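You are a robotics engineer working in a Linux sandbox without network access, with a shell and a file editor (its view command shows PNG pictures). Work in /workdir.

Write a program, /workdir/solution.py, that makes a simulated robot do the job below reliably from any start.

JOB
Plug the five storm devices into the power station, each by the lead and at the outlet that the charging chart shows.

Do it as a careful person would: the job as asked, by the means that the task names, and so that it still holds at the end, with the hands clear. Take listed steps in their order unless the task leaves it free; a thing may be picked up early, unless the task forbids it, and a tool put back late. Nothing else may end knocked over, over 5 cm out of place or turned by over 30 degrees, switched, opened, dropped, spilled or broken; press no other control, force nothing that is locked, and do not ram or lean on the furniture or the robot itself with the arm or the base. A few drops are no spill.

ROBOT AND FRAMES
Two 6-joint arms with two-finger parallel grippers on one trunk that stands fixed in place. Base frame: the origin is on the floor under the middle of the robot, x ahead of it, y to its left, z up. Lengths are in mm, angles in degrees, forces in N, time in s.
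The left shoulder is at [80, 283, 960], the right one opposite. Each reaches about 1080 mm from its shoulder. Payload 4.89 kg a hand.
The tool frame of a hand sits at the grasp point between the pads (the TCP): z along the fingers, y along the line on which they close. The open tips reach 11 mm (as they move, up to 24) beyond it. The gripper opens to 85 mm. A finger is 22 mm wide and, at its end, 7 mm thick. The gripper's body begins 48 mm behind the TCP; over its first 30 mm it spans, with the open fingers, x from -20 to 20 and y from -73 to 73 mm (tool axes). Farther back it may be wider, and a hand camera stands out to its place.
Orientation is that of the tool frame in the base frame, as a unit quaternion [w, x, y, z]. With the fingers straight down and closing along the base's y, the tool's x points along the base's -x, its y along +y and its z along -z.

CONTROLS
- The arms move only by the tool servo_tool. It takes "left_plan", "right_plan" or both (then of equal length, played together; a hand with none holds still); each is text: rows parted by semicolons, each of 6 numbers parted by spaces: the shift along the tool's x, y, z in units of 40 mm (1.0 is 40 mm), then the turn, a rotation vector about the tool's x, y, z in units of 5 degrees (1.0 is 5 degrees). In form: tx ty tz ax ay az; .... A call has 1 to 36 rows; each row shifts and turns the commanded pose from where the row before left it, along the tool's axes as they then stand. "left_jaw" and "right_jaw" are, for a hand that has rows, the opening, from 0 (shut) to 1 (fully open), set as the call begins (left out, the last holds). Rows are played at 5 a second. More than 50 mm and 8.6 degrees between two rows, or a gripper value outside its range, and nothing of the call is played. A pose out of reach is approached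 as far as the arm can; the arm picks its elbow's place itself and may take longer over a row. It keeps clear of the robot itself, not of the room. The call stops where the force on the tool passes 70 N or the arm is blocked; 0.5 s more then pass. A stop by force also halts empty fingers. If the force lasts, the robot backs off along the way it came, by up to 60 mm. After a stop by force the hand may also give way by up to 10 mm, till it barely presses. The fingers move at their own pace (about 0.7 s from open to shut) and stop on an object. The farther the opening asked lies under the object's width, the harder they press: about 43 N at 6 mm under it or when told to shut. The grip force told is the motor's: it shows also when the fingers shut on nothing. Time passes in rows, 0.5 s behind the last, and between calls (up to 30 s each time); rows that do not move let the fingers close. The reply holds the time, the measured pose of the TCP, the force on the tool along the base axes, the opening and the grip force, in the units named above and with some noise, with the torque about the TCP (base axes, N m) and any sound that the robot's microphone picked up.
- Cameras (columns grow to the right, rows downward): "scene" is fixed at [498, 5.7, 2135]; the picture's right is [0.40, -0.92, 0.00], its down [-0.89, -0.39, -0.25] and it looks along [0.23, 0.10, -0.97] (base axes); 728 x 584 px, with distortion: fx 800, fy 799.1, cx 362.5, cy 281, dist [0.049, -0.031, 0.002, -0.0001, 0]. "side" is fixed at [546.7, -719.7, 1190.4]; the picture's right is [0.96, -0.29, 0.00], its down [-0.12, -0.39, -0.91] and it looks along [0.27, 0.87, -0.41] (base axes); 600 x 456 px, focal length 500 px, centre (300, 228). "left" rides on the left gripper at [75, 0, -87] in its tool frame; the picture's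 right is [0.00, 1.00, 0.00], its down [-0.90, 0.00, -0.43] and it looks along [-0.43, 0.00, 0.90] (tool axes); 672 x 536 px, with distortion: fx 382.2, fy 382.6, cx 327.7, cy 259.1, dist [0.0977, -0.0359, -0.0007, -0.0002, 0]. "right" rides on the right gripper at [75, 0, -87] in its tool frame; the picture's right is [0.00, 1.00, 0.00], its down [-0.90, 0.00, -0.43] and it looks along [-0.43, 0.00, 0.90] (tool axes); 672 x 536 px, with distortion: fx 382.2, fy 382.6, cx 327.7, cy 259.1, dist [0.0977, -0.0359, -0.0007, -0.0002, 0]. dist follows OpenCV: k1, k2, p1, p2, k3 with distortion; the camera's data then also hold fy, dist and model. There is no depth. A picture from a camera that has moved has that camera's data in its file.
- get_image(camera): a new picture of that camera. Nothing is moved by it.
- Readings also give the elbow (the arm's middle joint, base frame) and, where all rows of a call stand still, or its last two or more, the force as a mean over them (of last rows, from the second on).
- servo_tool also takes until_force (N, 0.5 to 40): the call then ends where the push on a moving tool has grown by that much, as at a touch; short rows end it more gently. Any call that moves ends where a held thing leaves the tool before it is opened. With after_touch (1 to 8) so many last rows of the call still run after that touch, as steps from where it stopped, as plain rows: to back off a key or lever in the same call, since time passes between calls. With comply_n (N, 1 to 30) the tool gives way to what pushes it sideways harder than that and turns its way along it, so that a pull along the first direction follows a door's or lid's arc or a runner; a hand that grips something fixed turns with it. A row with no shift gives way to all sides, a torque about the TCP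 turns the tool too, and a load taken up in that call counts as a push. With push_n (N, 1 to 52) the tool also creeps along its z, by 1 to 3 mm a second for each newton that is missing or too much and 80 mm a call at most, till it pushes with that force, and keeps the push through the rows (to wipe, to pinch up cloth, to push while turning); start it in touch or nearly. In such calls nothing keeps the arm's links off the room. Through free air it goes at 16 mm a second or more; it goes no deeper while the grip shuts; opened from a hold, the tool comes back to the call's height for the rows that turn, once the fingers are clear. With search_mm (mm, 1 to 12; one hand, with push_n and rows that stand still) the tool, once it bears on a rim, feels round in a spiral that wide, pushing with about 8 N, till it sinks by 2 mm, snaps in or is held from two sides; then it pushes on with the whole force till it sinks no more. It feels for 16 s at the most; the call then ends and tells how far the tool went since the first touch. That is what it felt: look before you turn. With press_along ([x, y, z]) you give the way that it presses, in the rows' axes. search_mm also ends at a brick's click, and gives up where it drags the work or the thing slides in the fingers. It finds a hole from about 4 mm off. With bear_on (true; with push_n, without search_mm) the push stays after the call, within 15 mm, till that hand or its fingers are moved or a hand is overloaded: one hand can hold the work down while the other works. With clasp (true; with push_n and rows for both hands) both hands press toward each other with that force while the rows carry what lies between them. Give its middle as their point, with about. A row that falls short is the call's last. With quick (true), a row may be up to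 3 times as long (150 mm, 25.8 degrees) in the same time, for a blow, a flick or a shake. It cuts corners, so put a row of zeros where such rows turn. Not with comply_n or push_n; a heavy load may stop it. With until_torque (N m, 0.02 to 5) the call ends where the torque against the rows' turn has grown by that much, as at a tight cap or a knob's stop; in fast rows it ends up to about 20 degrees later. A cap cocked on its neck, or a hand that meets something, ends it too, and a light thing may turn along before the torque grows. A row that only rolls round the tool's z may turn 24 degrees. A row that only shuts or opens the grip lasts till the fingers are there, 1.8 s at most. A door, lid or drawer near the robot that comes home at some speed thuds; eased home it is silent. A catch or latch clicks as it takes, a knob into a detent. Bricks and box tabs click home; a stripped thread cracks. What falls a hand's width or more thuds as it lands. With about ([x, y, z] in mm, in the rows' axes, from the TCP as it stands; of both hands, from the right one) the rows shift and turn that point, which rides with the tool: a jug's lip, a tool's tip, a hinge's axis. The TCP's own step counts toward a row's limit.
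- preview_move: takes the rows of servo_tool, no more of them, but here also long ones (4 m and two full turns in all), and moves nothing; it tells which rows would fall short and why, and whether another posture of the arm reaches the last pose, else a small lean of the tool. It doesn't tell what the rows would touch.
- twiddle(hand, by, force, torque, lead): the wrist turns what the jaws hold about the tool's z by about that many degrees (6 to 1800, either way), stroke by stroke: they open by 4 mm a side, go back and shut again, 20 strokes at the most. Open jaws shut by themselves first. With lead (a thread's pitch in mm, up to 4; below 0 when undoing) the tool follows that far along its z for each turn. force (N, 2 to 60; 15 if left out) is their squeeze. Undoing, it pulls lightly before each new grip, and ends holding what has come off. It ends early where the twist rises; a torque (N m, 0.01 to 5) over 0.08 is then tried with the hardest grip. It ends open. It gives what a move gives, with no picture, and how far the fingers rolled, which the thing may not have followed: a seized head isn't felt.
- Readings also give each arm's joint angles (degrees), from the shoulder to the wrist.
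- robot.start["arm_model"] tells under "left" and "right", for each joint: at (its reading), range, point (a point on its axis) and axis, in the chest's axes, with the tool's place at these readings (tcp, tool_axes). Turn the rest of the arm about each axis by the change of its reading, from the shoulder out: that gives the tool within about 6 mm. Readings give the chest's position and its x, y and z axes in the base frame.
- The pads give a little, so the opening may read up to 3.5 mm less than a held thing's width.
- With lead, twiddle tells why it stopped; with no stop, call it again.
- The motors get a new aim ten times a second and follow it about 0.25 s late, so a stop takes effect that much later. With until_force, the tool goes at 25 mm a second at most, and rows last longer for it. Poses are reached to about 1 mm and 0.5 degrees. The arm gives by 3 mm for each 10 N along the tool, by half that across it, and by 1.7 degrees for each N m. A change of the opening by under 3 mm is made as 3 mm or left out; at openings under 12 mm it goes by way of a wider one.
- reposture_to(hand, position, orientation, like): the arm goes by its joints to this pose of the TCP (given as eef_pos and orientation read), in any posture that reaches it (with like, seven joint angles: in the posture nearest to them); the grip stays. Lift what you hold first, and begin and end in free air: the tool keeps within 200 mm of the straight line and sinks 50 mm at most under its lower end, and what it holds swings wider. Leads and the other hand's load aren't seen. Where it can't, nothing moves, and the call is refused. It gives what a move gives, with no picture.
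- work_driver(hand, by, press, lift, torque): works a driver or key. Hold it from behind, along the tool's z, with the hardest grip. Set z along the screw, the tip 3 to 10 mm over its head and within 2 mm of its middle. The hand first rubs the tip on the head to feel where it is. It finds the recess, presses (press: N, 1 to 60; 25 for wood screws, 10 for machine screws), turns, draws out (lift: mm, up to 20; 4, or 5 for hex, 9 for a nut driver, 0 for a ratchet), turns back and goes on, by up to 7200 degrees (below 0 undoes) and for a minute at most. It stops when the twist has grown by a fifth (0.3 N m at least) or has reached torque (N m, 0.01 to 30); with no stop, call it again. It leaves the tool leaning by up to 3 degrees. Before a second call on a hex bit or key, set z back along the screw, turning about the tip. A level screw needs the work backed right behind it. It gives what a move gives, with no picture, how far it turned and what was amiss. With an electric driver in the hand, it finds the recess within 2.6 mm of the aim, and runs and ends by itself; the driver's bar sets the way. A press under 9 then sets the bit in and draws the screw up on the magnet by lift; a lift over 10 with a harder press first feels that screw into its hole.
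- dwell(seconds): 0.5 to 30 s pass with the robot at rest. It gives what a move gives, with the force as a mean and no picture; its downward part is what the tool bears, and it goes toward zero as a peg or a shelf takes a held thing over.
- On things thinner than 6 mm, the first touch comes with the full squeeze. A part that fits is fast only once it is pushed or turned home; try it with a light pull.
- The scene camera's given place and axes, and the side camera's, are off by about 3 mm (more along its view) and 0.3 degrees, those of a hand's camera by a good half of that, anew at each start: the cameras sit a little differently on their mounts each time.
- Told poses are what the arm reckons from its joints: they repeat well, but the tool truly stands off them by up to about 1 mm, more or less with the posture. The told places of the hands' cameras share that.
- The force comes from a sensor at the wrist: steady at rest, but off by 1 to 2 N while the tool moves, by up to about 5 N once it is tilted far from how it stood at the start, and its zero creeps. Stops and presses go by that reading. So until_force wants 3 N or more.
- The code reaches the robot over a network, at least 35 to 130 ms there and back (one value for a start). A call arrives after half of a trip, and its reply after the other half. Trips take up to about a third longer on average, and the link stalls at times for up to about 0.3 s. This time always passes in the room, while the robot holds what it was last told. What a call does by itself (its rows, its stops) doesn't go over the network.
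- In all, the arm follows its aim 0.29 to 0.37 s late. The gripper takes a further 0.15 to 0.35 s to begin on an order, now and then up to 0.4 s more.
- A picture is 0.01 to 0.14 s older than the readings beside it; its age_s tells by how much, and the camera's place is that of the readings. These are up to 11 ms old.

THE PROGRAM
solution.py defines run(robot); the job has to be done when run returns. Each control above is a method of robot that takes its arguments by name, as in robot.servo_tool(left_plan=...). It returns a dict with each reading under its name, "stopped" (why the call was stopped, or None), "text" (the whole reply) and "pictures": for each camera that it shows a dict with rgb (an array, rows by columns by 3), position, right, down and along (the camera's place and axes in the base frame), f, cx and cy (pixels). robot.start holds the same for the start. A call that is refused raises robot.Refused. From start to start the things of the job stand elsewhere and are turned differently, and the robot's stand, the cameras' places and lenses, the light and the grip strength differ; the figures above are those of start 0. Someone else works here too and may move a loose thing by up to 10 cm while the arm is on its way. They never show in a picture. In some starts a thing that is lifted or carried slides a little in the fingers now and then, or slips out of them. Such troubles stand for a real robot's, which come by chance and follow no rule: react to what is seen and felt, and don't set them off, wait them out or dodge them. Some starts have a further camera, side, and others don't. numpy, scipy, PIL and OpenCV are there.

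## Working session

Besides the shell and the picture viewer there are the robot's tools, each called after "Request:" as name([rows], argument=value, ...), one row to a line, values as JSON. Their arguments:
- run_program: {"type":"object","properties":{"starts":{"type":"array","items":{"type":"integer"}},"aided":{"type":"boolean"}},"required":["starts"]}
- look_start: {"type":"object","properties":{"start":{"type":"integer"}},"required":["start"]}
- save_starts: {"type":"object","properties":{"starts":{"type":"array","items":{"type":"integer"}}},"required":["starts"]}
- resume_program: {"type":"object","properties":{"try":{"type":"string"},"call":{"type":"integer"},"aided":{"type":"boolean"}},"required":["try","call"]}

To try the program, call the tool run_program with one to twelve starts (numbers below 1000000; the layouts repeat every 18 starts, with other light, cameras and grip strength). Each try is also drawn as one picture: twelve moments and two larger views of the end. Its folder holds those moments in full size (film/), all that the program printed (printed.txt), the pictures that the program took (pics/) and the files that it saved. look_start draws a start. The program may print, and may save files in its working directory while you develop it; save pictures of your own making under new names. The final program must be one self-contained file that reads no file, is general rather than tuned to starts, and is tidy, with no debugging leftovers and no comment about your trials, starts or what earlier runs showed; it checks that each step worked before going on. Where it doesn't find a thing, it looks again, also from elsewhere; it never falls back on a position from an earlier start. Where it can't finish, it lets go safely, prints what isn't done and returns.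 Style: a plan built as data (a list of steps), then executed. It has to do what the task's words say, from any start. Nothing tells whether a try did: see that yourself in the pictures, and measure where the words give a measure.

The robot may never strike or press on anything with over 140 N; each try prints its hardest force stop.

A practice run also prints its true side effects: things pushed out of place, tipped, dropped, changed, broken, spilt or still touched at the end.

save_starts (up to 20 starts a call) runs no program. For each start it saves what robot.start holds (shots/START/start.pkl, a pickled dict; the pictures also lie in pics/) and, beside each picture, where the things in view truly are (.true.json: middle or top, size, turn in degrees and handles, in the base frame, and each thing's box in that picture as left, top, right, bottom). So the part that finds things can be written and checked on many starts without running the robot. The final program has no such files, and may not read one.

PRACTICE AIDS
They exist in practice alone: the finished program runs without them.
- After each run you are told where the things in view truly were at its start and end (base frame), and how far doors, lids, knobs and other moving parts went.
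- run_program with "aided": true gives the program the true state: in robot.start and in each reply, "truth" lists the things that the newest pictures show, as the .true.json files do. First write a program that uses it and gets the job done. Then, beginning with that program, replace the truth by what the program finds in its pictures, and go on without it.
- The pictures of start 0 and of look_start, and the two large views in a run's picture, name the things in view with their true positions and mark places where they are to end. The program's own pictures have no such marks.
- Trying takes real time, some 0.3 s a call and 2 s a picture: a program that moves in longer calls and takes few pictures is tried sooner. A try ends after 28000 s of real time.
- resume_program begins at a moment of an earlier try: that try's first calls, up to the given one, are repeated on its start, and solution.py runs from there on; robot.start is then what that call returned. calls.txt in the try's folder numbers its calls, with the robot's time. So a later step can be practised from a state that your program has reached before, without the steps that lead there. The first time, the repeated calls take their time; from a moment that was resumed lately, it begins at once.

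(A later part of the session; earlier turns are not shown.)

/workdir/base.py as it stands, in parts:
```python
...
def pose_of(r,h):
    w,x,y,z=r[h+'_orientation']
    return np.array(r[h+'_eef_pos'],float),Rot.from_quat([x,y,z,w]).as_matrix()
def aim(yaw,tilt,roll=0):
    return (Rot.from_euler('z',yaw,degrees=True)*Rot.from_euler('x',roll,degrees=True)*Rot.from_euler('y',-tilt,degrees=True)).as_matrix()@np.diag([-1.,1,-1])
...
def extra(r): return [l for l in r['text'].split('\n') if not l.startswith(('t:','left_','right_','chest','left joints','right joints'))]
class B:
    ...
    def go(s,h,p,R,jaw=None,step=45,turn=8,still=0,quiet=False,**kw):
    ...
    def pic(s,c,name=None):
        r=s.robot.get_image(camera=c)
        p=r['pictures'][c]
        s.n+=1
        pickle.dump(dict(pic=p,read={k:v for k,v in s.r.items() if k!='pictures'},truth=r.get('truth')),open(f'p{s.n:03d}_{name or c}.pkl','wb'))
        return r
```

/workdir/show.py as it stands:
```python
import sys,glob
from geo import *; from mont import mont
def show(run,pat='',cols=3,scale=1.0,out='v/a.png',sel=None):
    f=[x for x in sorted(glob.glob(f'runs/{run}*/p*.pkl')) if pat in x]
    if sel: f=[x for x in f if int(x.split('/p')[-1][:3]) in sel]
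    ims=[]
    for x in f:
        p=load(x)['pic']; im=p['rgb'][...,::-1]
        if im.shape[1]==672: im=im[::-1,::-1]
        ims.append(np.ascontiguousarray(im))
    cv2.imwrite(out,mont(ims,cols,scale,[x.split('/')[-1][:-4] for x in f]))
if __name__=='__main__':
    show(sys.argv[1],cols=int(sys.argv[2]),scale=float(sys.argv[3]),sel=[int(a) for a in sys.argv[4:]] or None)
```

View /workdir/v/a.png

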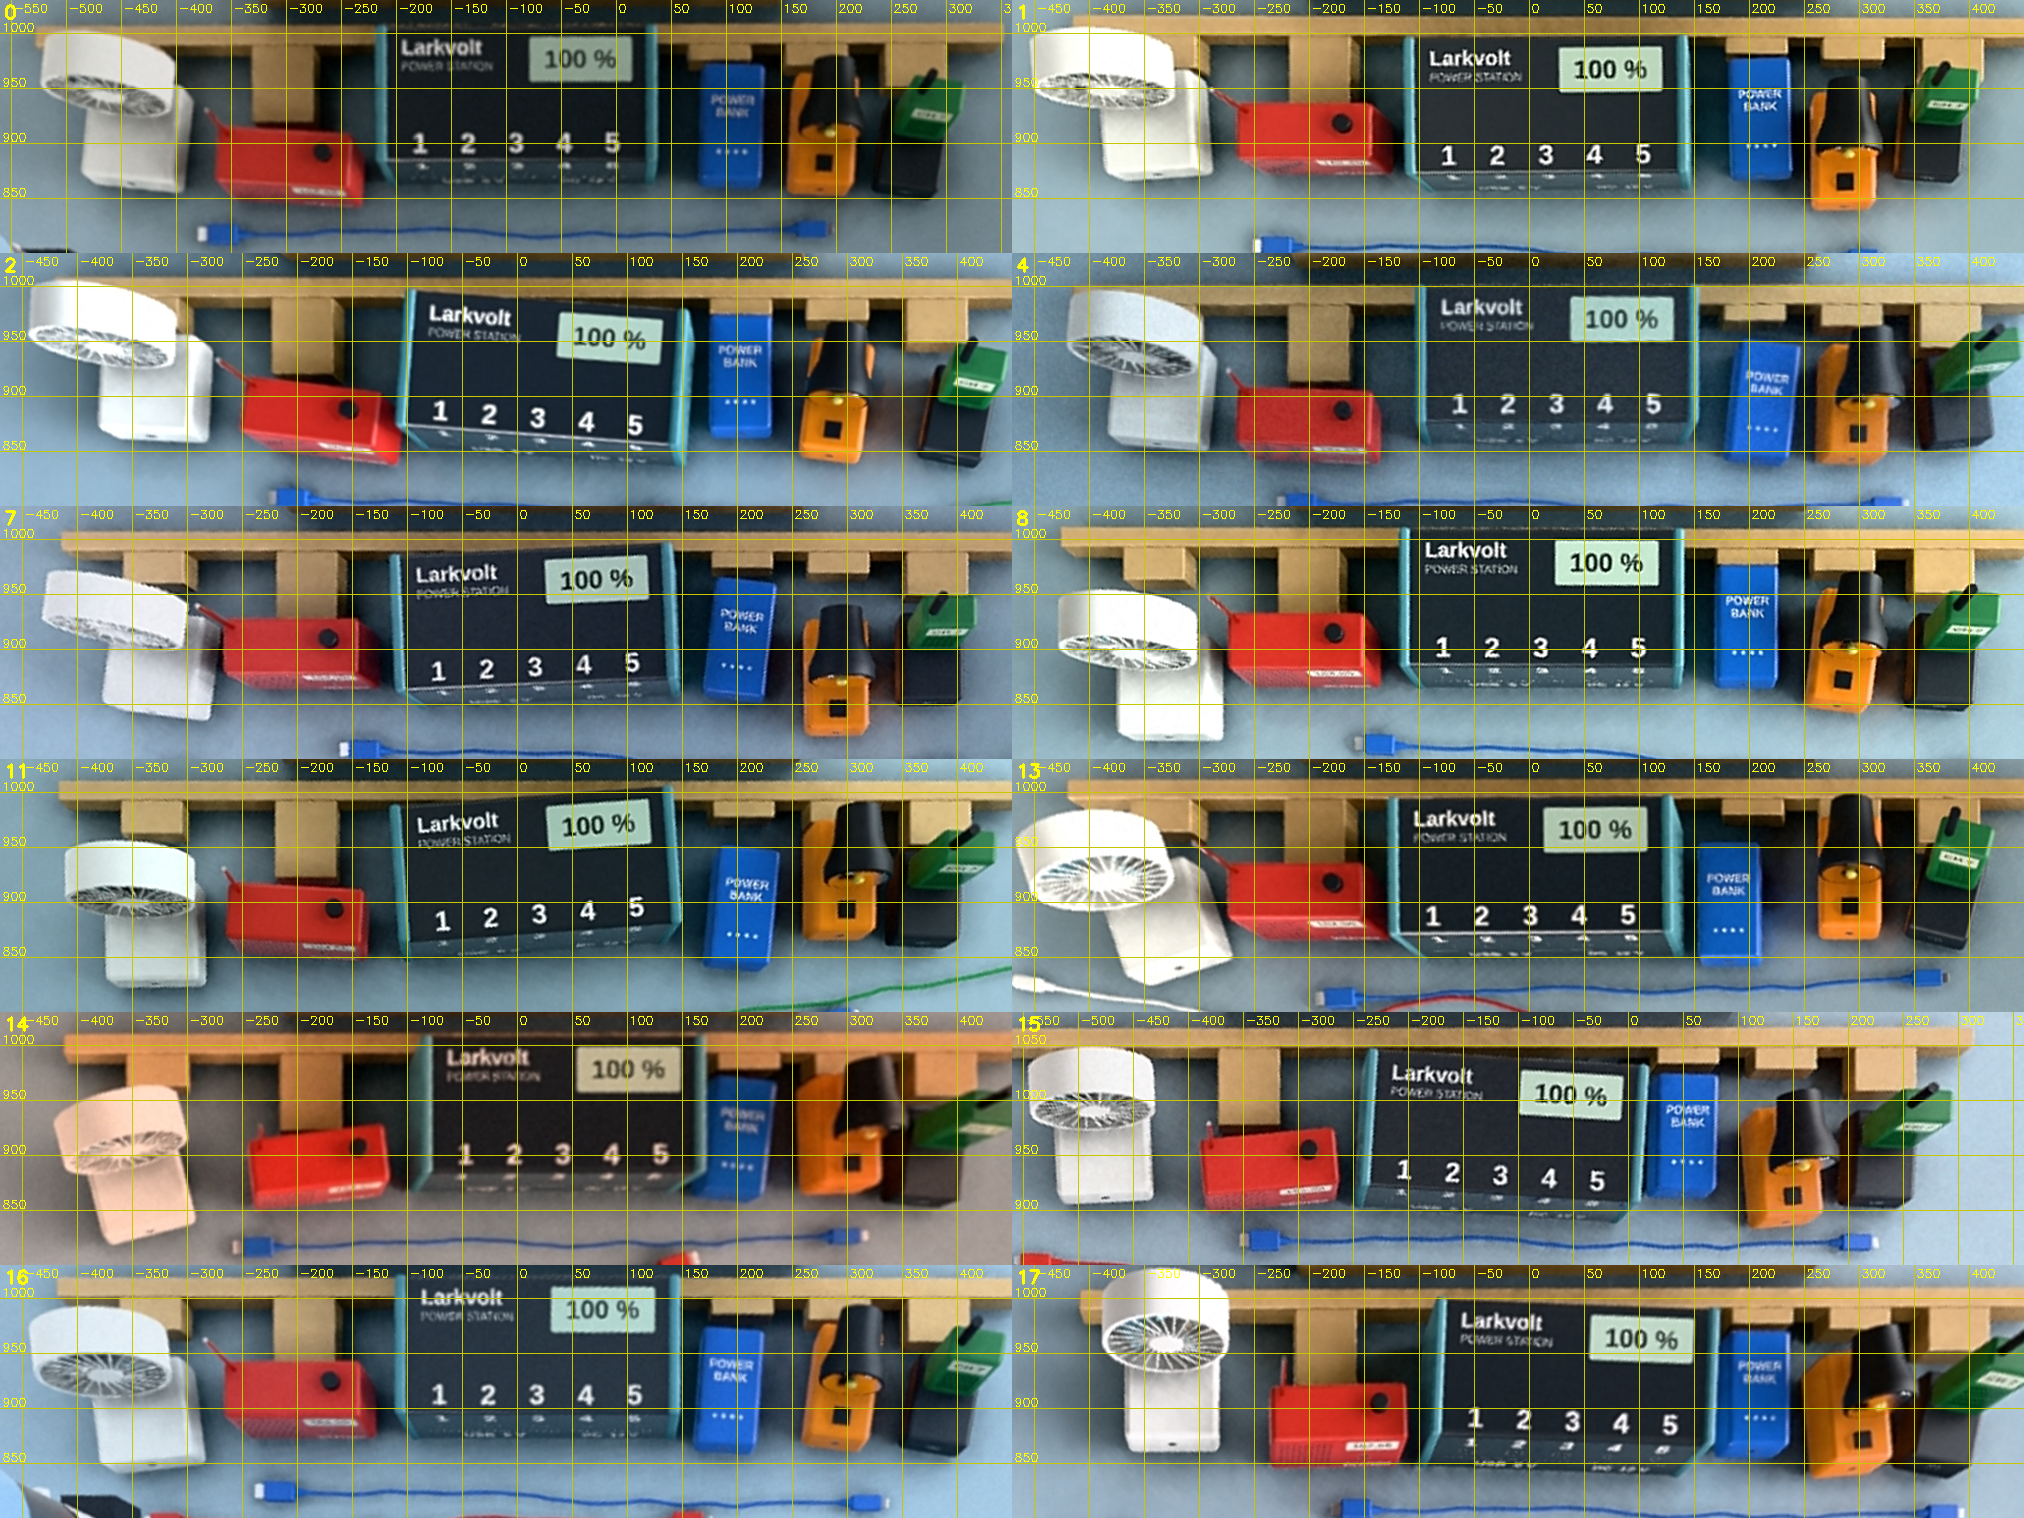

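```bash
cd /workdir; cat base.py > solution.py; cat >> solution.py <<'E'
def run(robot):
    b=B(robot)
    TILT=15
    h='left'; yaw=93; a=np.radians(yaw); d=np.array([np.cos(a),np.sin(a),0]); R=aim(yaw,TILT)
    c=np.array([701,355,740.])+d*1
    tipc=c+[0,0,0.5+11*np.sin(np.radians(TILT))]
    g=tipc-R[:,2]*24
    b.go(h,g+[0,0,40],R,jaw=0.38)
    b.go(h,g,R,step=15)
    b.go(h,g,R,jaw=0)
    b.go(h,g+[0,0,60],R,step=30); r=b.pic(h,'lift'); print([t for t in r['truth'] if t['name']=='green wide plug'])
    R=aim(0,TILT); n=np.array([1.,0,0]); u=np.array([n[1],-n[0],0]); up=np.array([0,0,1.])
    S=np.array([869.5,80,786.])
    off=g[2]-745.5
    tcp=S-n*(25+24*np.sin(np.radians(TILT)))+[0,0,off]
    b.go(h,tcp-n*30+[0,0,20],R,step=45,turn=8)
    b.go(h,tcp-n*6,R,step=20); r=b.pic(h,'front'); print([t for t in r['truth'] if t['name'] in('green wide plug','power station')])
    for du,dz in ((0,-5),(0,-3),(5,0),(3,0),(2,0),(0,-2),(0,0)):
        print('---',du,dz)
        p=tcp+u*du+up*dz
        b.go(h,p-n*4,R)
        for k in (0,2,4,6,8,10,12,14,16):
            r=b.go(h,p+n*k,R,step=2,still=1)
            if r[h+'_wrist_force'][0]<-(10 if k<7 else 30): break
        if k>7: break
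        b.go(h,p-n*4,R)
    r=b.pic(h,'in');print([t for t in r['truth'] if t['name'] in('green wide plug','power station')])
E
```

```text
(no output)
```

Request:
run_program(starts=[0], aided=true)

```text
start 0: the program ran to its end; ended at 24 s after 19 calls; force stops 0; side effects: storm lead walkie a is still touched; picture: runs/008_start0/film.png
truly, at the start (base frame, mm): red lead middle [758.0, 177.0, 742.0]; red wide plug middle [772.0, -64.0, 745.0], turned -176.0 degrees; red narrow plug middle [745.0, 417.0, 745.0], turned 3.0 degrees; blue lead middle [826.0, 84.0, 742.0]; blue wide plug middle [825.0, 355.0, 745.0], turned 0.0 degrees; blue narrow plug middle [828.0, -187.0, 745.0], turned -180.0 degrees; green lead middle [717.0, 54.0, 742.0]; green wide plug middle [701.0, 355.0, 745.0], turned 3.0 degrees; green narrow plug middle [731.0, -246.0, 745.0], turned -177.0 degrees; white lead middle [715.0, 154.0, 743.0]; white round plug middle [771.0, -136.0, 746.0], turned -169.0 degrees; white round plug middle [666.0, 446.0, 746.0], turned 6.0 degrees; orange lead middle [655.0, -34.0, 742.0]; orange round plug middle [656.0, 188.0, 746.0], turned 0.0 degrees; orange round plug middle [656.0, -256.0, 746.0], turned 180.0 degrees; weather radio middle [878.0, 286.0, 810.0], turned -94.0 degrees
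truly, at the end (base frame, mm): red lead middle [758.0, 177.0, 742.0]; red wide plug middle [772.0, -64.0, 745.0], turned -176.0 degrees; red narrow plug middle [745.0, 417.0, 745.0], turned 3.0 degrees; blue lead middle [826.0, 84.0, 742.0]; blue wide plug middle [825.0, 355.0, 745.0], turned 0.0 degrees; blue narrow plug middle [828.0, -187.0, 745.0], turned -180.0 degrees; green lead middle [734.0, 5.0, 750.0]; green wide plug middle [847.0, 80.0, 782.0], turned -90.0 degrees; green narrow plug middle [733.0, -262.0, 745.0], turned -176.0 degrees; white lead middle [699.0, 153.0, 743.0]; white round plug middle [771.0, -137.0, 746.0], turned -170.0 degrees; white round plug middle [666.0, 450.0, 746.0], turned 2.0 degrees; orange lead middle [655.0, -34.0, 742.0]; orange round plug middle [656.0, 188.0, 746.0], turned 0.0 degrees; orange round plug middle [656.0, -256.0, 746.0], turned 180.0 degrees; power station middle [930.0, 80.0, 782.0], turned -90.0 degrees
go left [701.3 349.8 806.5] err [-0.1  0.4 -0. ] [-0.2  0.1 -0. ] t 3.2 F [0.6, -0.3, -0.1] open 32.8 [] 1.9
go left [701.3 349.8 766.5] err [ 0.2 -0.3 -0. ] [-0.2  0.1 -0.2] t 4.6 F [0.8, -0.1, 0.0] open 32.8 [] 1.3
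go left [701.3 349.8 766.5] err [ 0.1 -0.2 -0.1] [-0.2  0.1 -0.2] t 6.2 F [0.6, -0.1, 0.1] open 17.9 [] 1.6
go left [701.3 349.8 826.5] err [ 0.  -0.5 -0.3] [-0.2  0.1 -0.2] t 7.4 F [0.4, -0.2, -1.3] open 17.9 [] 3.4
[{'name': 'green wide plug', 'centre': [701.0, 354.0, 805.0], 'size': [18.0, 11.0, 47.0], 'yaw': 3.0, 'tilt': 90, 'foot_top_z': [800.0, 811.0]}]
go left [808.3  80.  827. ] err [-0.1 -0.2  0.3] [-0.3 -0.1 -0.2] t 10.7 F [0.6, 0.5, -0.3] open 17.9 [] 12.3
go left [832.3  80.  807. ] err [-0.8 -0.2 -0.2] [-0.2 -0.1 -0. ] t 11.9 F [0.4, 0.0, 0.0] open 17.9 [] 3.7
[{'name': 'green wide plug', 'centre': [837.0, 80.0, 786.0], 'size': [18.0, 11.0, 47.0], 'yaw': -89.0, 'tilt': 90, 'foot_top_z': [780.0, 791.0]}, {'name': 'power station', 'centre': [930.0, 80.0, 782.0], 'size': [246.0, 121.0, 84.0], 'yaw': -90.0, 'tilt': 0, 'foot_top_z': [740.0, 824.0]}]
--- 0 -5
go left [834.3  80.  802. ] err [-0.4  0.1  0.4] [-0.2 -0.1 -0. ] t 13.0 F [0.4, -0.1, 0.6] open 17.9 [] 2.7
go left [838.3  80.  802. ] err [-0.5 -0.2 -0.2] [-0.2 -0.1 -0. ] t 14.4 F [0.1, 0.1, -0.1] open 17.9 [] 3.4
go left [840.3  80.  802. ] err [-0.5 -0.3  0.3] [-0.2 -0.1 -0. ] t 15.6 F [0.2, 0.1, -0.1] open 17.9 [] 3.2
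go left [842.3  80.  802. ] err [-0.8  0.4  0.2] [-0.3  0.1 -0.2] t 16.8 F [-1.7, -0.3, -0.1] open 17.9 [] 2.6
go left [844.3  80.  802. ] err [-2.7  0.4  0.4] [-0.2  0.3 -0.1] t 18.0 F [-7.1, 0.9, 1.1] open 17.9 [] 1.5
go left [846.3  80.  802. ] err [-4.6  0.4  0.5] [-0.1  0.5 -0.1] t 19.2 F [-11.1, 2.2, 1.9] open 17.9 [] 2.1
go left [848.3  80.  802. ] err [-6.5  0.3  0.6] [ 0.   0.9 -0.1] t 20.4 F [-18.8, 3.8, 2.8] open 17.9 [] 1.6
go left [850.3  80.  802. ] err [-8.4  0.2  0.9] [ 0.   1.2 -0.2] t 21.6 F [-24.5, 3.2, 3.2] open 17.9 [] 1.6
go left [852.3  80.  802. ] err [-9.4 -0.1  0.9] [ 0.   1.3 -0.1] t 22.8 F [-28.5, 3.3, 5.2] open 17.9 [] 2.0
go left [854.3  80.  802. ] err [-11.3  -0.2   1. ] [ 0.   1.6 -0.1] t 24.0 F [-33.7, 4.0, 5.3] open 17.9 [] 1.7
[{'name': 'green wide plug', 'centre': [847.0, 80.0, 782.0], 'size': [18.0, 11.0, 47.0], 'yaw': -90.0, 'tilt': 89, 'foot_top_z': [776.0, 788.0]}, {'name': 'power station', 'centre': [930.0, 80.0, 782.0], 'size': [246.0, 121.0, 84.0], 'yaw': -90.0, 'tilt': 0, 'foot_top_z': [740.0, 824.0]}]
```

```bash
cd /workdir; cat runs/008*/printed.txt | cut -c1-330; python show.py 008 3 1
```

```text
go left [701.3 349.8 806.5] err [-0.1  0.4 -0. ] [-0.2  0.1 -0. ] t 3.2 F [0.6, -0.3, -0.1] open 32.8 [] 1.9
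go left [701.3 349.8 766.5] err [ 0.2 -0.3 -0. ] [-0.2  0.1 -0.2] t 4.6 F [0.8, -0.1, 0.0] open 32.8 [] 1.3
go left [701.3 349.8 766.5] err [ 0.1 -0.2 -0.1] [-0.2  0.1 -0.2] t 6.2 F [0.6, -0.1, 0.1] open 17.9 [] 1.6
go left [701.3 349.8 826.5] err [ 0.  -0.5 -0.3] [-0.2  0.1 -0.2] t 7.4 F [0.4, -0.2, -1.3] open 17.9 [] 3.4
[{'name': 'green wide plug', 'centre': [701.0, 354.0, 805.0], 'size': [18.0, 11.0, 47.0], 'yaw': 3.0, 'tilt': 90, 'foot_top_z': [800.0, 811.0]}]
go left [808.3  80.  827. ] err [-0.1 -0.2  0.3] [-0.3 -0.1 -0.2] t 10.7 F [0.6, 0.5, -0.3] open 17.9 [] 12.3
go left [832.3  80.  807. ] err [-0.8 -0.2 -0.2] [-0.2 -0.1 -0. ] t 11.9 F [0.4, 0.0, 0.0] open 17.9 [] 3.7
[{'name': 'green wide plug', 'centre': [837.0, 80.0, 786.0], 'size': [18.0, 11.0, 47.0], 'yaw': -89.0, 'tilt': 90, 'foot_top_z': [780.0, 791.0]}, {'name': 'power station', 'centre': [930.0, 80.0, 782.0], 'size': [246.0, 121.0, 84.0], 'yaw': -90.0, 'tilt': 0, 'foot_top_z': [740.0, 824.0]}]
--- 0 -5
go left [834.3  80.  802. ] err [-0.4  0.1  0.4] [-0.2 -0.1 -0. ] t 13.0 F [0.4, -0.1, 0.6] open 17.9 [] 2.7
go left [838.3  80.  802. ] err [-0.5 -0.2 -0.2] [-0.2 -0.1 -0. ] t 14.4 F [0.1, 0.1, -0.1] open 17.9 [] 3.4
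go left [840.3  80.  802. ] err [-0.5 -0.3  0.3] [-0.2 -0.1 -0. ] t 15.6 F [0.2, 0.1, -0.1] open 17.9 [] 3.2
go left [842.3  80.  802. ] err [-0.8  0.4  0.2] [-0.3  0.1 -0.2] t 16.8 F [-1.7, -0.3, -0.1] open 17.9 [] 2.6
go left [844.3  80.  802. ] err [-2.7  0.4  0.4] [-0.2  0.3 -0.1] t 18.0 F [-7.1, 0.9, 1.1] open 17.9 [] 1.5
go left [846.3  80.  802. ] err [-4.6  0.4  0.5] [-0.1  0.5 -0.1] t 19.2 F [-11.1, 2.2, 1.9] open 17.9 [] 2.1
go left [848.3  80.  802. ] err [-6.5  0.3  0.6] [ 0.   0.9 -0.1] t 20.4 F [-18.8, 3.8, 2.8] open 17.9 [] 1.6
go left [850.3  80.  802. ] err [-8.4  0.2  0.9] [ 0.   1.2 -0.2] t 21.6 F [-24.5, 3.2, 3.2] open 17.9 [] 1.6
go left [852.3  80.  802. ] err [-9.4 -0.1  0.9] [ 0.   1.3 -0.1] t 22.8 F [-28.5, 3.3, 5.2] open 17.9 [] 2.0
go left [854.3  80.  802. ] err [-11.3  -0.2   1. ] [ 0.   1.6 -0.1] t 24.0 F [-33.7, 4.0, 5.3] open 17.9 [] 1.7
[{'name': 'green wide plug', 'centre': [847.0, 80.0, 782.0], 'size': [18.0, 11.0, 47.0], 'yaw': -90.0, 'tilt': 89, 'foot_top_z': [776.0, 788.0]}, {'name': 'power station', 'centre': [930.0, 80.0, 782.0], 'size': [246.0, 121.0, 84.0], 'yaw': -90.0, 'tilt': 0, 'foot_top_z': [740.0, 824.0]}]
```

View /workdir/v/a.png

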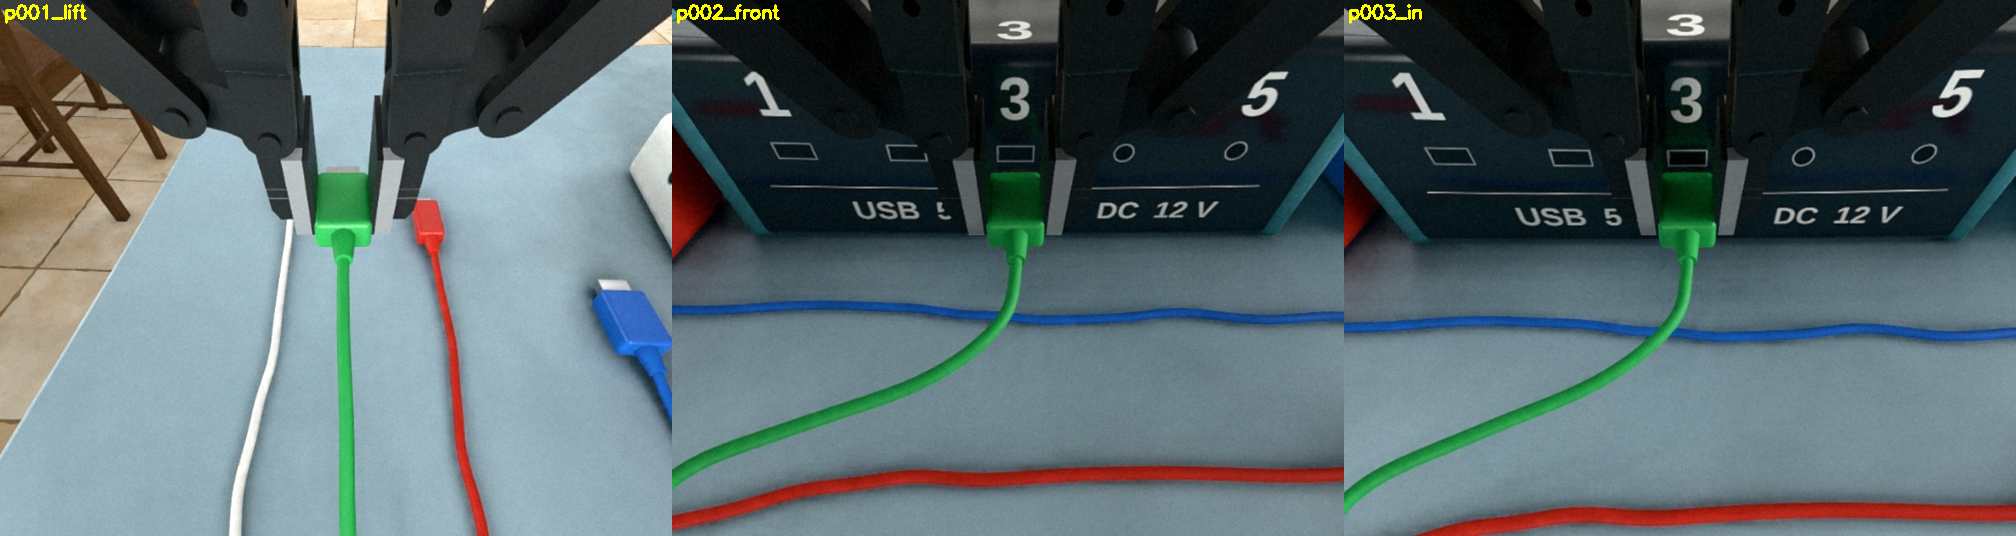

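```bash
cd /workdir; cat base.py > solution.py; cat >> solution.py <<'E'
def run(robot):
    b=B(robot); h='left'; TILT=15
    R=aim(0,TILT); n=np.array([1.,0,0]); u=np.array([n[1],-n[0],0]); up=np.array([0,0,1.])
    tcp=np.array([841.5,80,807.])
    def st(tag):
        r=b.r; print(tag,np.round(np.array(r[h+'_eef_pos'])-tcp,1),r[h+'_wrist_force'],r[h+'_torque'],extra(r))
    for du,dz in ((0,-3),(0,3),(3,0),(-3,0),(0,-2),(0,2),(2,0),(-2,0),(0,-1),(0,1),(1,0),(0,0)):
        print('---',du,dz)
        p=tcp+u*du+up*dz
        b.go(h,p-n*3,R,quiet=True)
        b.go(h,p+n*3,R,step=2,still=1,quiet=True); st('3')
        if b.r[h+'_eef_pos'][0]-tcp[0]>1.6:
            for k in (5,7,9,11,13,15,17):
                b.go(h,p+n*k,R,step=2,still=1,quiet=True); st(k)
                if b.r[h+'_wrist_force'][0]<-28: break
            break
        b.go(h,p-n*3,R,quiet=True)
    r=b.pic(h,'in');print([t for t in r['truth'] if t['name'] in('green wide plug','power station')])
E
```

```text
(no output)
```

Request:
resume_program(try="008_start0", call=7, aided=true)

```text
start 0: the program ran to its end; ended at 55 s after 37 calls; force stops 0; side effects: storm lead walkie a is still touched; picture: runs/009_start0/film.png
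truly, at the start (base frame, mm): red lead middle [758.0, 177.0, 742.0]; red wide plug middle [772.0, -64.0, 745.0], turned -176.0 degrees; red narrow plug middle [745.0, 417.0, 745.0], turned 3.0 degrees; blue lead middle [826.0, 84.0, 742.0]; blue wide plug middle [825.0, 355.0, 745.0], turned 0.0 degrees; blue narrow plug middle [828.0, -187.0, 745.0], turned -180.0 degrees; green lead middle [717.0, 54.0, 742.0]; green wide plug middle [701.0, 355.0, 745.0], turned 3.0 degrees; green narrow plug middle [731.0, -246.0, 745.0], turned -177.0 degrees; white lead middle [715.0, 154.0, 743.0]; white round plug middle [771.0, -136.0, 746.0], turned -169.0 degrees; white round plug middle [666.0, 446.0, 746.0], turned 6.0 degrees; orange lead middle [655.0, -34.0, 742.0]; orange round plug middle [656.0, 188.0, 746.0], turned 0.0 degrees; orange round plug middle [656.0, -256.0, 746.0], turned 180.0 degrees; weather radio middle [878.0, 286.0, 810.0], turned -94.0 degrees
truly, at the end (base frame, mm): red lead middle [758.0, 177.0, 742.0]; red wide plug middle [772.0, -64.0, 745.0], turned -176.0 degrees; red narrow plug middle [745.0, 417.0, 745.0], turned 3.0 degrees; blue lead middle [826.0, 84.0, 742.0]; blue wide plug middle [825.0, 355.0, 745.0], turned 0.0 degrees; blue narrow plug middle [828.0, -187.0, 745.0], turned -180.0 degrees; green lead middle [733.0, 5.0, 751.0]; green wide plug middle [842.0, 80.0, 787.0], turned -90.0 degrees; green narrow plug middle [733.0, -262.0, 745.0], turned -176.0 degrees; white lead middle [700.0, 153.0, 743.0]; white round plug middle [771.0, -137.0, 746.0], turned -170.0 degrees; white round plug middle [666.0, 450.0, 746.0], turned 2.0 degrees; orange lead middle [655.0, -34.0, 742.0]; orange round plug middle [656.0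, 188.0, 746.0], turned 0.0 degrees; orange round plug middle [656.0, -256.0, 746.0], turned 180.0 degrees; power station middle [930.0, 80.0, 782.0], turned -90.0 degrees
--- 0 -3
3 [ 0.2  0.  -2.2] [-9.7, 0.8, 1.9] [0.05, 0.2, -0.04] []
--- 0 3
3 [ 0.1 -0.1  3.5] [-9.8, 0.6, 1.7] [0.06, 0.14, -0.05] []
--- 3 0
3 [ 0.1 -3.   0.4] [-8.4, 2.5, 0.8] [0.06, 0.22, 0.01] []
--- -3 0
3 [0.3 3.  0.5] [-7.0, 1.0, 1.3] [0.05, 0.12, 0.02] []
--- 0 -2
3 [ 1.2  0.  -0.2] [-3.4, 0.0, 2.8] [0.02, 0.03, -0.04] []
--- 0 2
3 [-0.1  0.2  2.9] [-7.2, 1.3, 0.8] [0.03, 0.09, -0.04] []
--- 2 0
3 [ 0.6 -1.6  0.1] [-7.0, 1.8, -0.6] [0.03, 0.18, -0.01] []
--- -2 0
3 [0.1 2.2 0.5] [-5.2, 0.4, 0.4] [0.07, 0.08, 0.04] []
--- 0 -1
3 [ 1.  -0.3  0.1] [-2.6, 0.0, -0.7] [0.02, 0.11, -0.04] []
--- 0 1
3 [1.3 0.1 0.5] [-2.3, -0.4, -3.4] [0.01, 0.18, -0.01] []
--- 1 0
3 [ 0.8 -0.8  0.5] [-2.2, 0.1, -2.0] [0.03, 0.15, 0.01] []
--- 0 0
3 [0.8 0.  0.4] [-2.6, 0.1, -1.8] [0.05, 0.1, 0.0] []
[{'name': 'green wide plug', 'centre': [842.0, 80.0, 788.0], 'size': [18.0, 11.0, 47.0], 'yaw': -90.0, 'tilt': 89, 'foot_top_z': [782.0, 793.0]}, {'name': 'power station', 'centre': [930.0, 80.0, 782.0], 'size': [246.0, 121.0, 84.0], 'yaw': -90.0, 'tilt': 0, 'foot_top_z': [740.0, 824.0]}]
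```

```bash
cd /workdir; cat base.py > solution.py; cat >> solution.py <<'E'
def run(robot):
    b=B(robot); h='left'; TILT=15
    R=aim(0,TILT); n=np.array([1.,0,0]); u=np.array([n[1],-n[0],0]); up=np.array([0,0,1.])
    tcp=np.array([841.5,80,807.])
    def st(tag):
        r=b.r; print(tag,np.round(np.array(r[h+'_eef_pos'])-tcp,1),r[h+'_wrist_force'],r[h+'_torque'],extra(r))
    p=tcp+u*2
    b.go(h,p-n*3,R,quiet=True)
    for k in (2,3.5,5,6.5,8,9.5,11,12.5,14,15.5,17,18.5):
        b.go(h,p+n*k,R,step=2,still=1,quiet=True); st(k)
        if b.r[h+'_wrist_force'][0]<-28: break
    r=b.pic(h,'in');print([t for t in r['truth'] if t['name'] in('green wide plug','power station')])
    q=pose_of(b.r,h)[0]
    for k in (0,-1,-2,-3):
        b.go(h,q+n*k,R,step=2,still=1,quiet=True); st(k)
    b.go(h,q,R,quiet=True)
    b.go(h,q,R,jaw=0.33); b.pic(h,'open')
    b.go(h,q-R[:,2]*40,R); r=b.pic(h,'away');print([t for t in r['truth'] if t['name'] in('green wide plug','power station')])
    b.go(h,[700,250,950],R); r=b.pic(h,'away'); b.pic('scene')
E
```

```text
(no output)
```

Request:
resume_program(try="008_start0", call=7, aided=true)

```text
start 0: the program ran to its end; ended at 40 s after 26 calls; force stops 0; side effects: none; picture: runs/010_start0/film.png
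truly, at the start (base frame, mm): red lead middle [758.0, 177.0, 742.0]; red wide plug middle [772.0, -64.0, 745.0], turned -176.0 degrees; red narrow plug middle [745.0, 417.0, 745.0], turned 3.0 degrees; blue lead middle [826.0, 84.0, 742.0]; blue wide plug middle [825.0, 355.0, 745.0], turned 0.0 degrees; blue narrow plug middle [828.0, -187.0, 745.0], turned -180.0 degrees; green lead middle [717.0, 54.0, 742.0]; green wide plug middle [701.0, 355.0, 745.0], turned 3.0 degrees; green narrow plug middle [731.0, -246.0, 745.0], turned -177.0 degrees; white lead middle [715.0, 154.0, 743.0]; white round plug middle [771.0, -136.0, 746.0], turned -169.0 degrees; white round plug middle [666.0, 446.0, 746.0], turned 6.0 degrees; orange lead middle [655.0, -34.0, 742.0]; orange round plug middle [656.0, 188.0, 746.0], turned 0.0 degrees; orange round plug middle [656.0, -256.0, 746.0], turned 180.0 degrees; weather radio middle [878.0, 286.0, 810.0], turned -94.0 degrees
truly, at the end (base frame, mm): red lead middle [758.0, 177.0, 742.0]; red wide plug middle [772.0, -64.0, 745.0], turned -176.0 degrees; red narrow plug middle [745.0, 417.0, 745.0], turned 3.0 degrees; blue lead middle [826.0, 84.0, 742.0]; blue wide plug middle [825.0, 355.0, 745.0], turned 0.0 degrees; blue narrow plug middle [828.0, -187.0, 745.0], turned -180.0 degrees; green lead middle [737.0, 4.0, 750.0]; green wide plug middle [856.0, 79.0, 786.0], turned -90.0 degrees; green narrow plug middle [733.0, -262.0, 745.0], turned -176.0 degrees; white lead middle [700.0, 153.0, 743.0]; white round plug middle [771.0, -137.0, 746.0], turned -170.0 degrees; white round plug middle [666.0, 450.0, 746.0], turned 2.0 degrees; orange lead middle [655.0, -34.0, 742.0]; orange round plug middle [656.0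, 188.0, 746.0], turned 0.0 degrees; orange round plug middle [656.0, -256.0, 746.0], turned 180.0 degrees; weather radio middle [878.0, 286.0, 810.0], turned -94.0 degrees
2 [ 0.5 -1.7  0.2] [-5.5, 1.4, 0.6] [0.05, 0.13, 0.01] []
3.5 [ 0.8 -1.5  0.2] [-11.4, 3.6, 1.0] [0.1, 0.25, 0.05] []
5 [ 2.4 -0.8  0.1] [-10.2, 3.4, 0.7] [0.06, 0.21, 0.06] []
6.5 [ 2.7 -0.8  0.2] [-13.2, 5.3, 1.4] [0.11, 0.27, 0.1] []
8 [ 3.8 -0.5  0.1] [-13.3, 4.3, 1.3] [0.11, 0.23, 0.09] []
9.5 [ 4.4 -0.7  0.2] [-15.8, 4.5, 2.1] [0.12, 0.28, 0.11] []
11 [ 6.6 -0.6  0.2] [-13.0, 5.5, 1.9] [0.15, 0.22, 0.08] []
12.5 [ 7.3 -0.8  0.1] [-16.4, 4.9, 2.6] [0.15, 0.25, 0.08] []
14 [ 9.1 -0.8  0.2] [-16.5, 6.2, 2.5] [0.15, 0.28, 0.08] ['heard: snap']
15.5 [ 9.2 -0.8  0.2] [-21.4, 7.3, 3.3] [0.16, 0.34, 0.0] []
17 [ 9.3 -0.8  0.3] [-24.2, 7.0, 3.7] [0.14, 0.33, -0.03] []
18.5 [ 9.8 -1.   0.5] [-26.2, 7.4, 4.1] [0.11, 0.37, 0.04] []
[{'name': 'green wide plug', 'centre': [856.0, 79.0, 786.0], 'size': [18.0, 11.0, 47.0], 'yaw': -90.0, 'tilt': 89, 'foot_top_z': [780.0, 792.0]}, {'name': 'power station', 'centre': [930.0, 80.0, 782.0], 'size': [246.0, 121.0, 84.0], 'yaw': -90.0, 'tilt': 0, 'foot_top_z': [740.0, 824.0]}]
0 [ 9.5 -0.8  0.1] [-0.2, 0.3, -2.8] [-0.04, 0.1, -0.04] []
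-1 [ 9.5 -0.8  0.1] [2.5, 0.8, -3.3] [-0.04, 0.01, -0.03] []
-2 [ 9.4 -0.8  0. ] [7.4, -1.0, -4.0] [-0.06, -0.01, -0.05] []
-3 [ 9.5 -1.1 -0.5] [10.1, -0.8, -4.7] [-0.03, -0.09, -0.05] []
go left [851.3  79.  807.5] err [-0.2 -0.1 -0.8] [ 0.1 -0.1  0. ] t 36.4 F [0.1, 0.1, -0.1] open 27.6 [] 2.9
go left [840.9  79.  846.1] err [-1.2 -0.3 -0.3] [ 0.1 -0.1 -0.1] t 37.5 F [0.5, 0.0, 0.0] open 27.6 [] 1.0
[{'name': 'green wide plug', 'centre': [856.0, 79.0, 786.0], 'size': [18.0, 11.0, 47.0], 'yaw': -90.0, 'tilt': 90, 'foot_top_z': [780.0, 792.0]}, {'name': 'power station', 'centre': [930.0, 80.0, 782.0], 'size': [246.0, 121.0, 84.0], 'yaw': -90.0, 'tilt': 0, 'foot_top_z': [740.0, 824.0]}]
go left [700. 250. 950.] err [-1.  -0.2  0.3] [ 0.  -0.2 -0.1] t 39.6 F [0.5, -0.3, -0.1] open 27.6 [] 1.7
```

```bash
cd /workdir; python show.py 010 3 0.9
```

```text
(no output)
```

View /workdir/v/a.png

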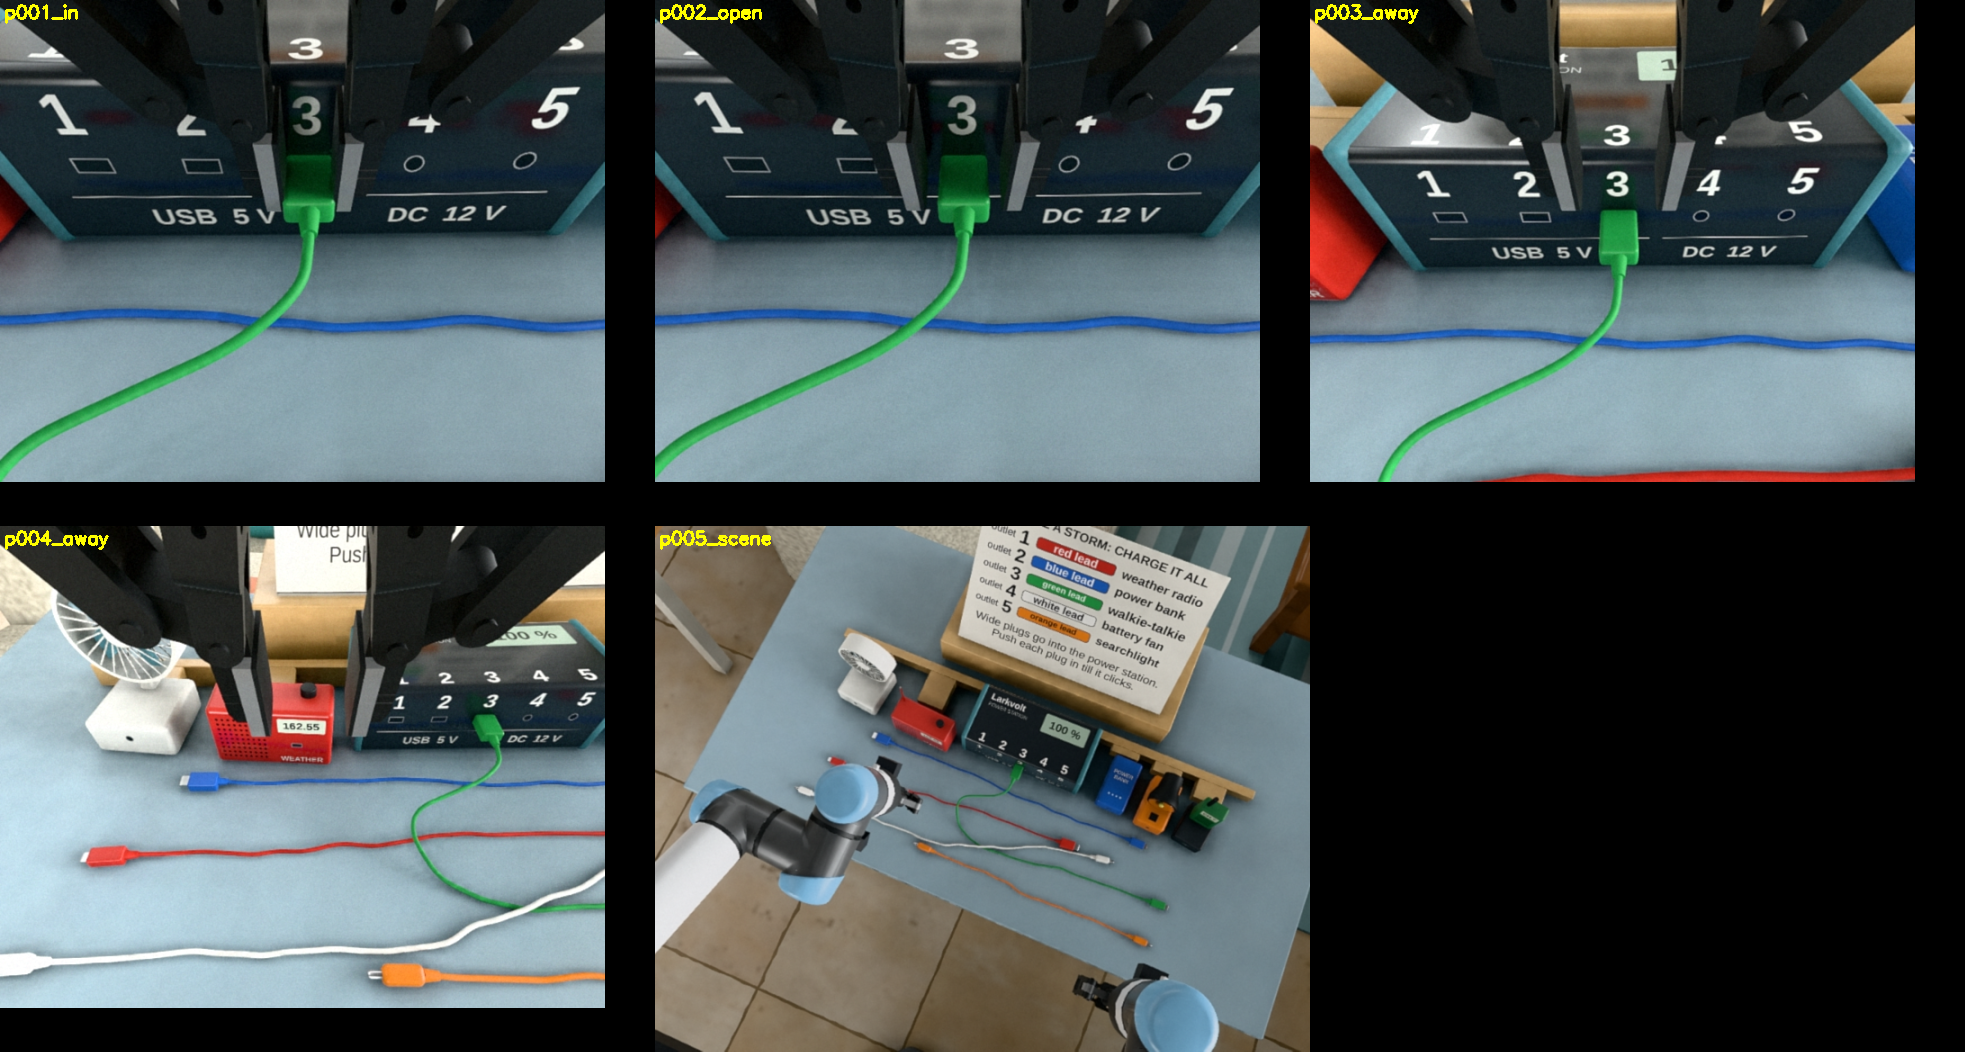

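Request:
save_starts(starts=[18,19,20,21,22,23,24,25,26,27,28,29,30,31,32,33,34,35,36,37])

```text
shots/18: start.pkl, pics/000_scene.true.json, pics/000_right.true.json, pics/000_left.true.json, pics/000_side.true.json
shots/19: start.pkl, pics/000_scene.true.json, pics/000_right.true.json, pics/000_left.true.json, pics/000_side.true.json
shots/20: start.pkl, pics/000_scene.true.json, pics/000_right.true.json, pics/000_left.true.json, pics/000_side.true.json
shots/21: start.pkl, pics/000_scene.true.json, pics/000_right.true.json, pics/000_left.true.json, pics/000_side.true.json
shots/22: start.pkl, pics/000_scene.true.json, pics/000_right.true.json, pics/000_left.true.json, pics/000_side.true.json
shots/23: start.pkl, pics/000_scene.true.json, pics/000_right.true.json, pics/000_left.true.json, pics/000_side.true.json
shots/24: start.pkl, pics/000_scene.true.json, pics/000_right.true.json, pics/000_left.true.json, pics/000_side.true.json
shots/25: start.pkl, pics/000_scene.true.json, pics/000_right.true.json, pics/000_left.true.json, pics/000_side.true.json
shots/26: start.pkl, pics/000_scene.true.json, pics/000_right.true.json, pics/000_left.true.json, pics/000_side.true.json
shots/27: start.pkl, pics/000_scene.true.json, pics/000_right.true.json, pics/000_left.true.json, pics/000_side.true.json
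shots/28: start.pkl, pics/000_scene.true.json, pics/000_right.true.json, pics/000_left.true.json, pics/000_side.true.json
shots/29: start.pkl, pics/000_scene.true.json, pics/000_right.true.json, pics/000_left.true.json, pics/000_side.true.json
shots/30: start.pkl, pics/000_scene.true.json, pics/000_right.true.json, pics/000_left.true.json, pics/000_side.true.json
shots/31: start.pkl, pics/000_scene.true.json, pics/000_right.true.json, pics/000_left.true.json, pics/000_side.true.json
shots/32: start.pkl, pics/000_scene.true.json, pics/000_right.true.json, pics/000_left.true.json, pics/000_side.true.json
shots/33: start.pkl, pics/000_scene.true.json, pics/000_right.true.json, pics/000_left.true.json, pics/000_side.true.json
shots/34: start.pkl, pics/000_scene.true.json, pics/000_right.true.json, pics/000_left.true.json, pics/000_side.true.json
shots/35: start.pkl, pics/000_scene.true.json, pics/000_right.true.json, pics/000_left.true.json, pics/000_side.true.json
shots/36: start.pkl, pics/000_scene.true.json, pics/000_right.true.json, pics/000_left.true.json, pics/000_side.true.json
shots/37: start.pkl, pics/000_scene.true.json, pics/000_right.true.json, pics/000_left.true.json, pics/000_side.true.json
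```

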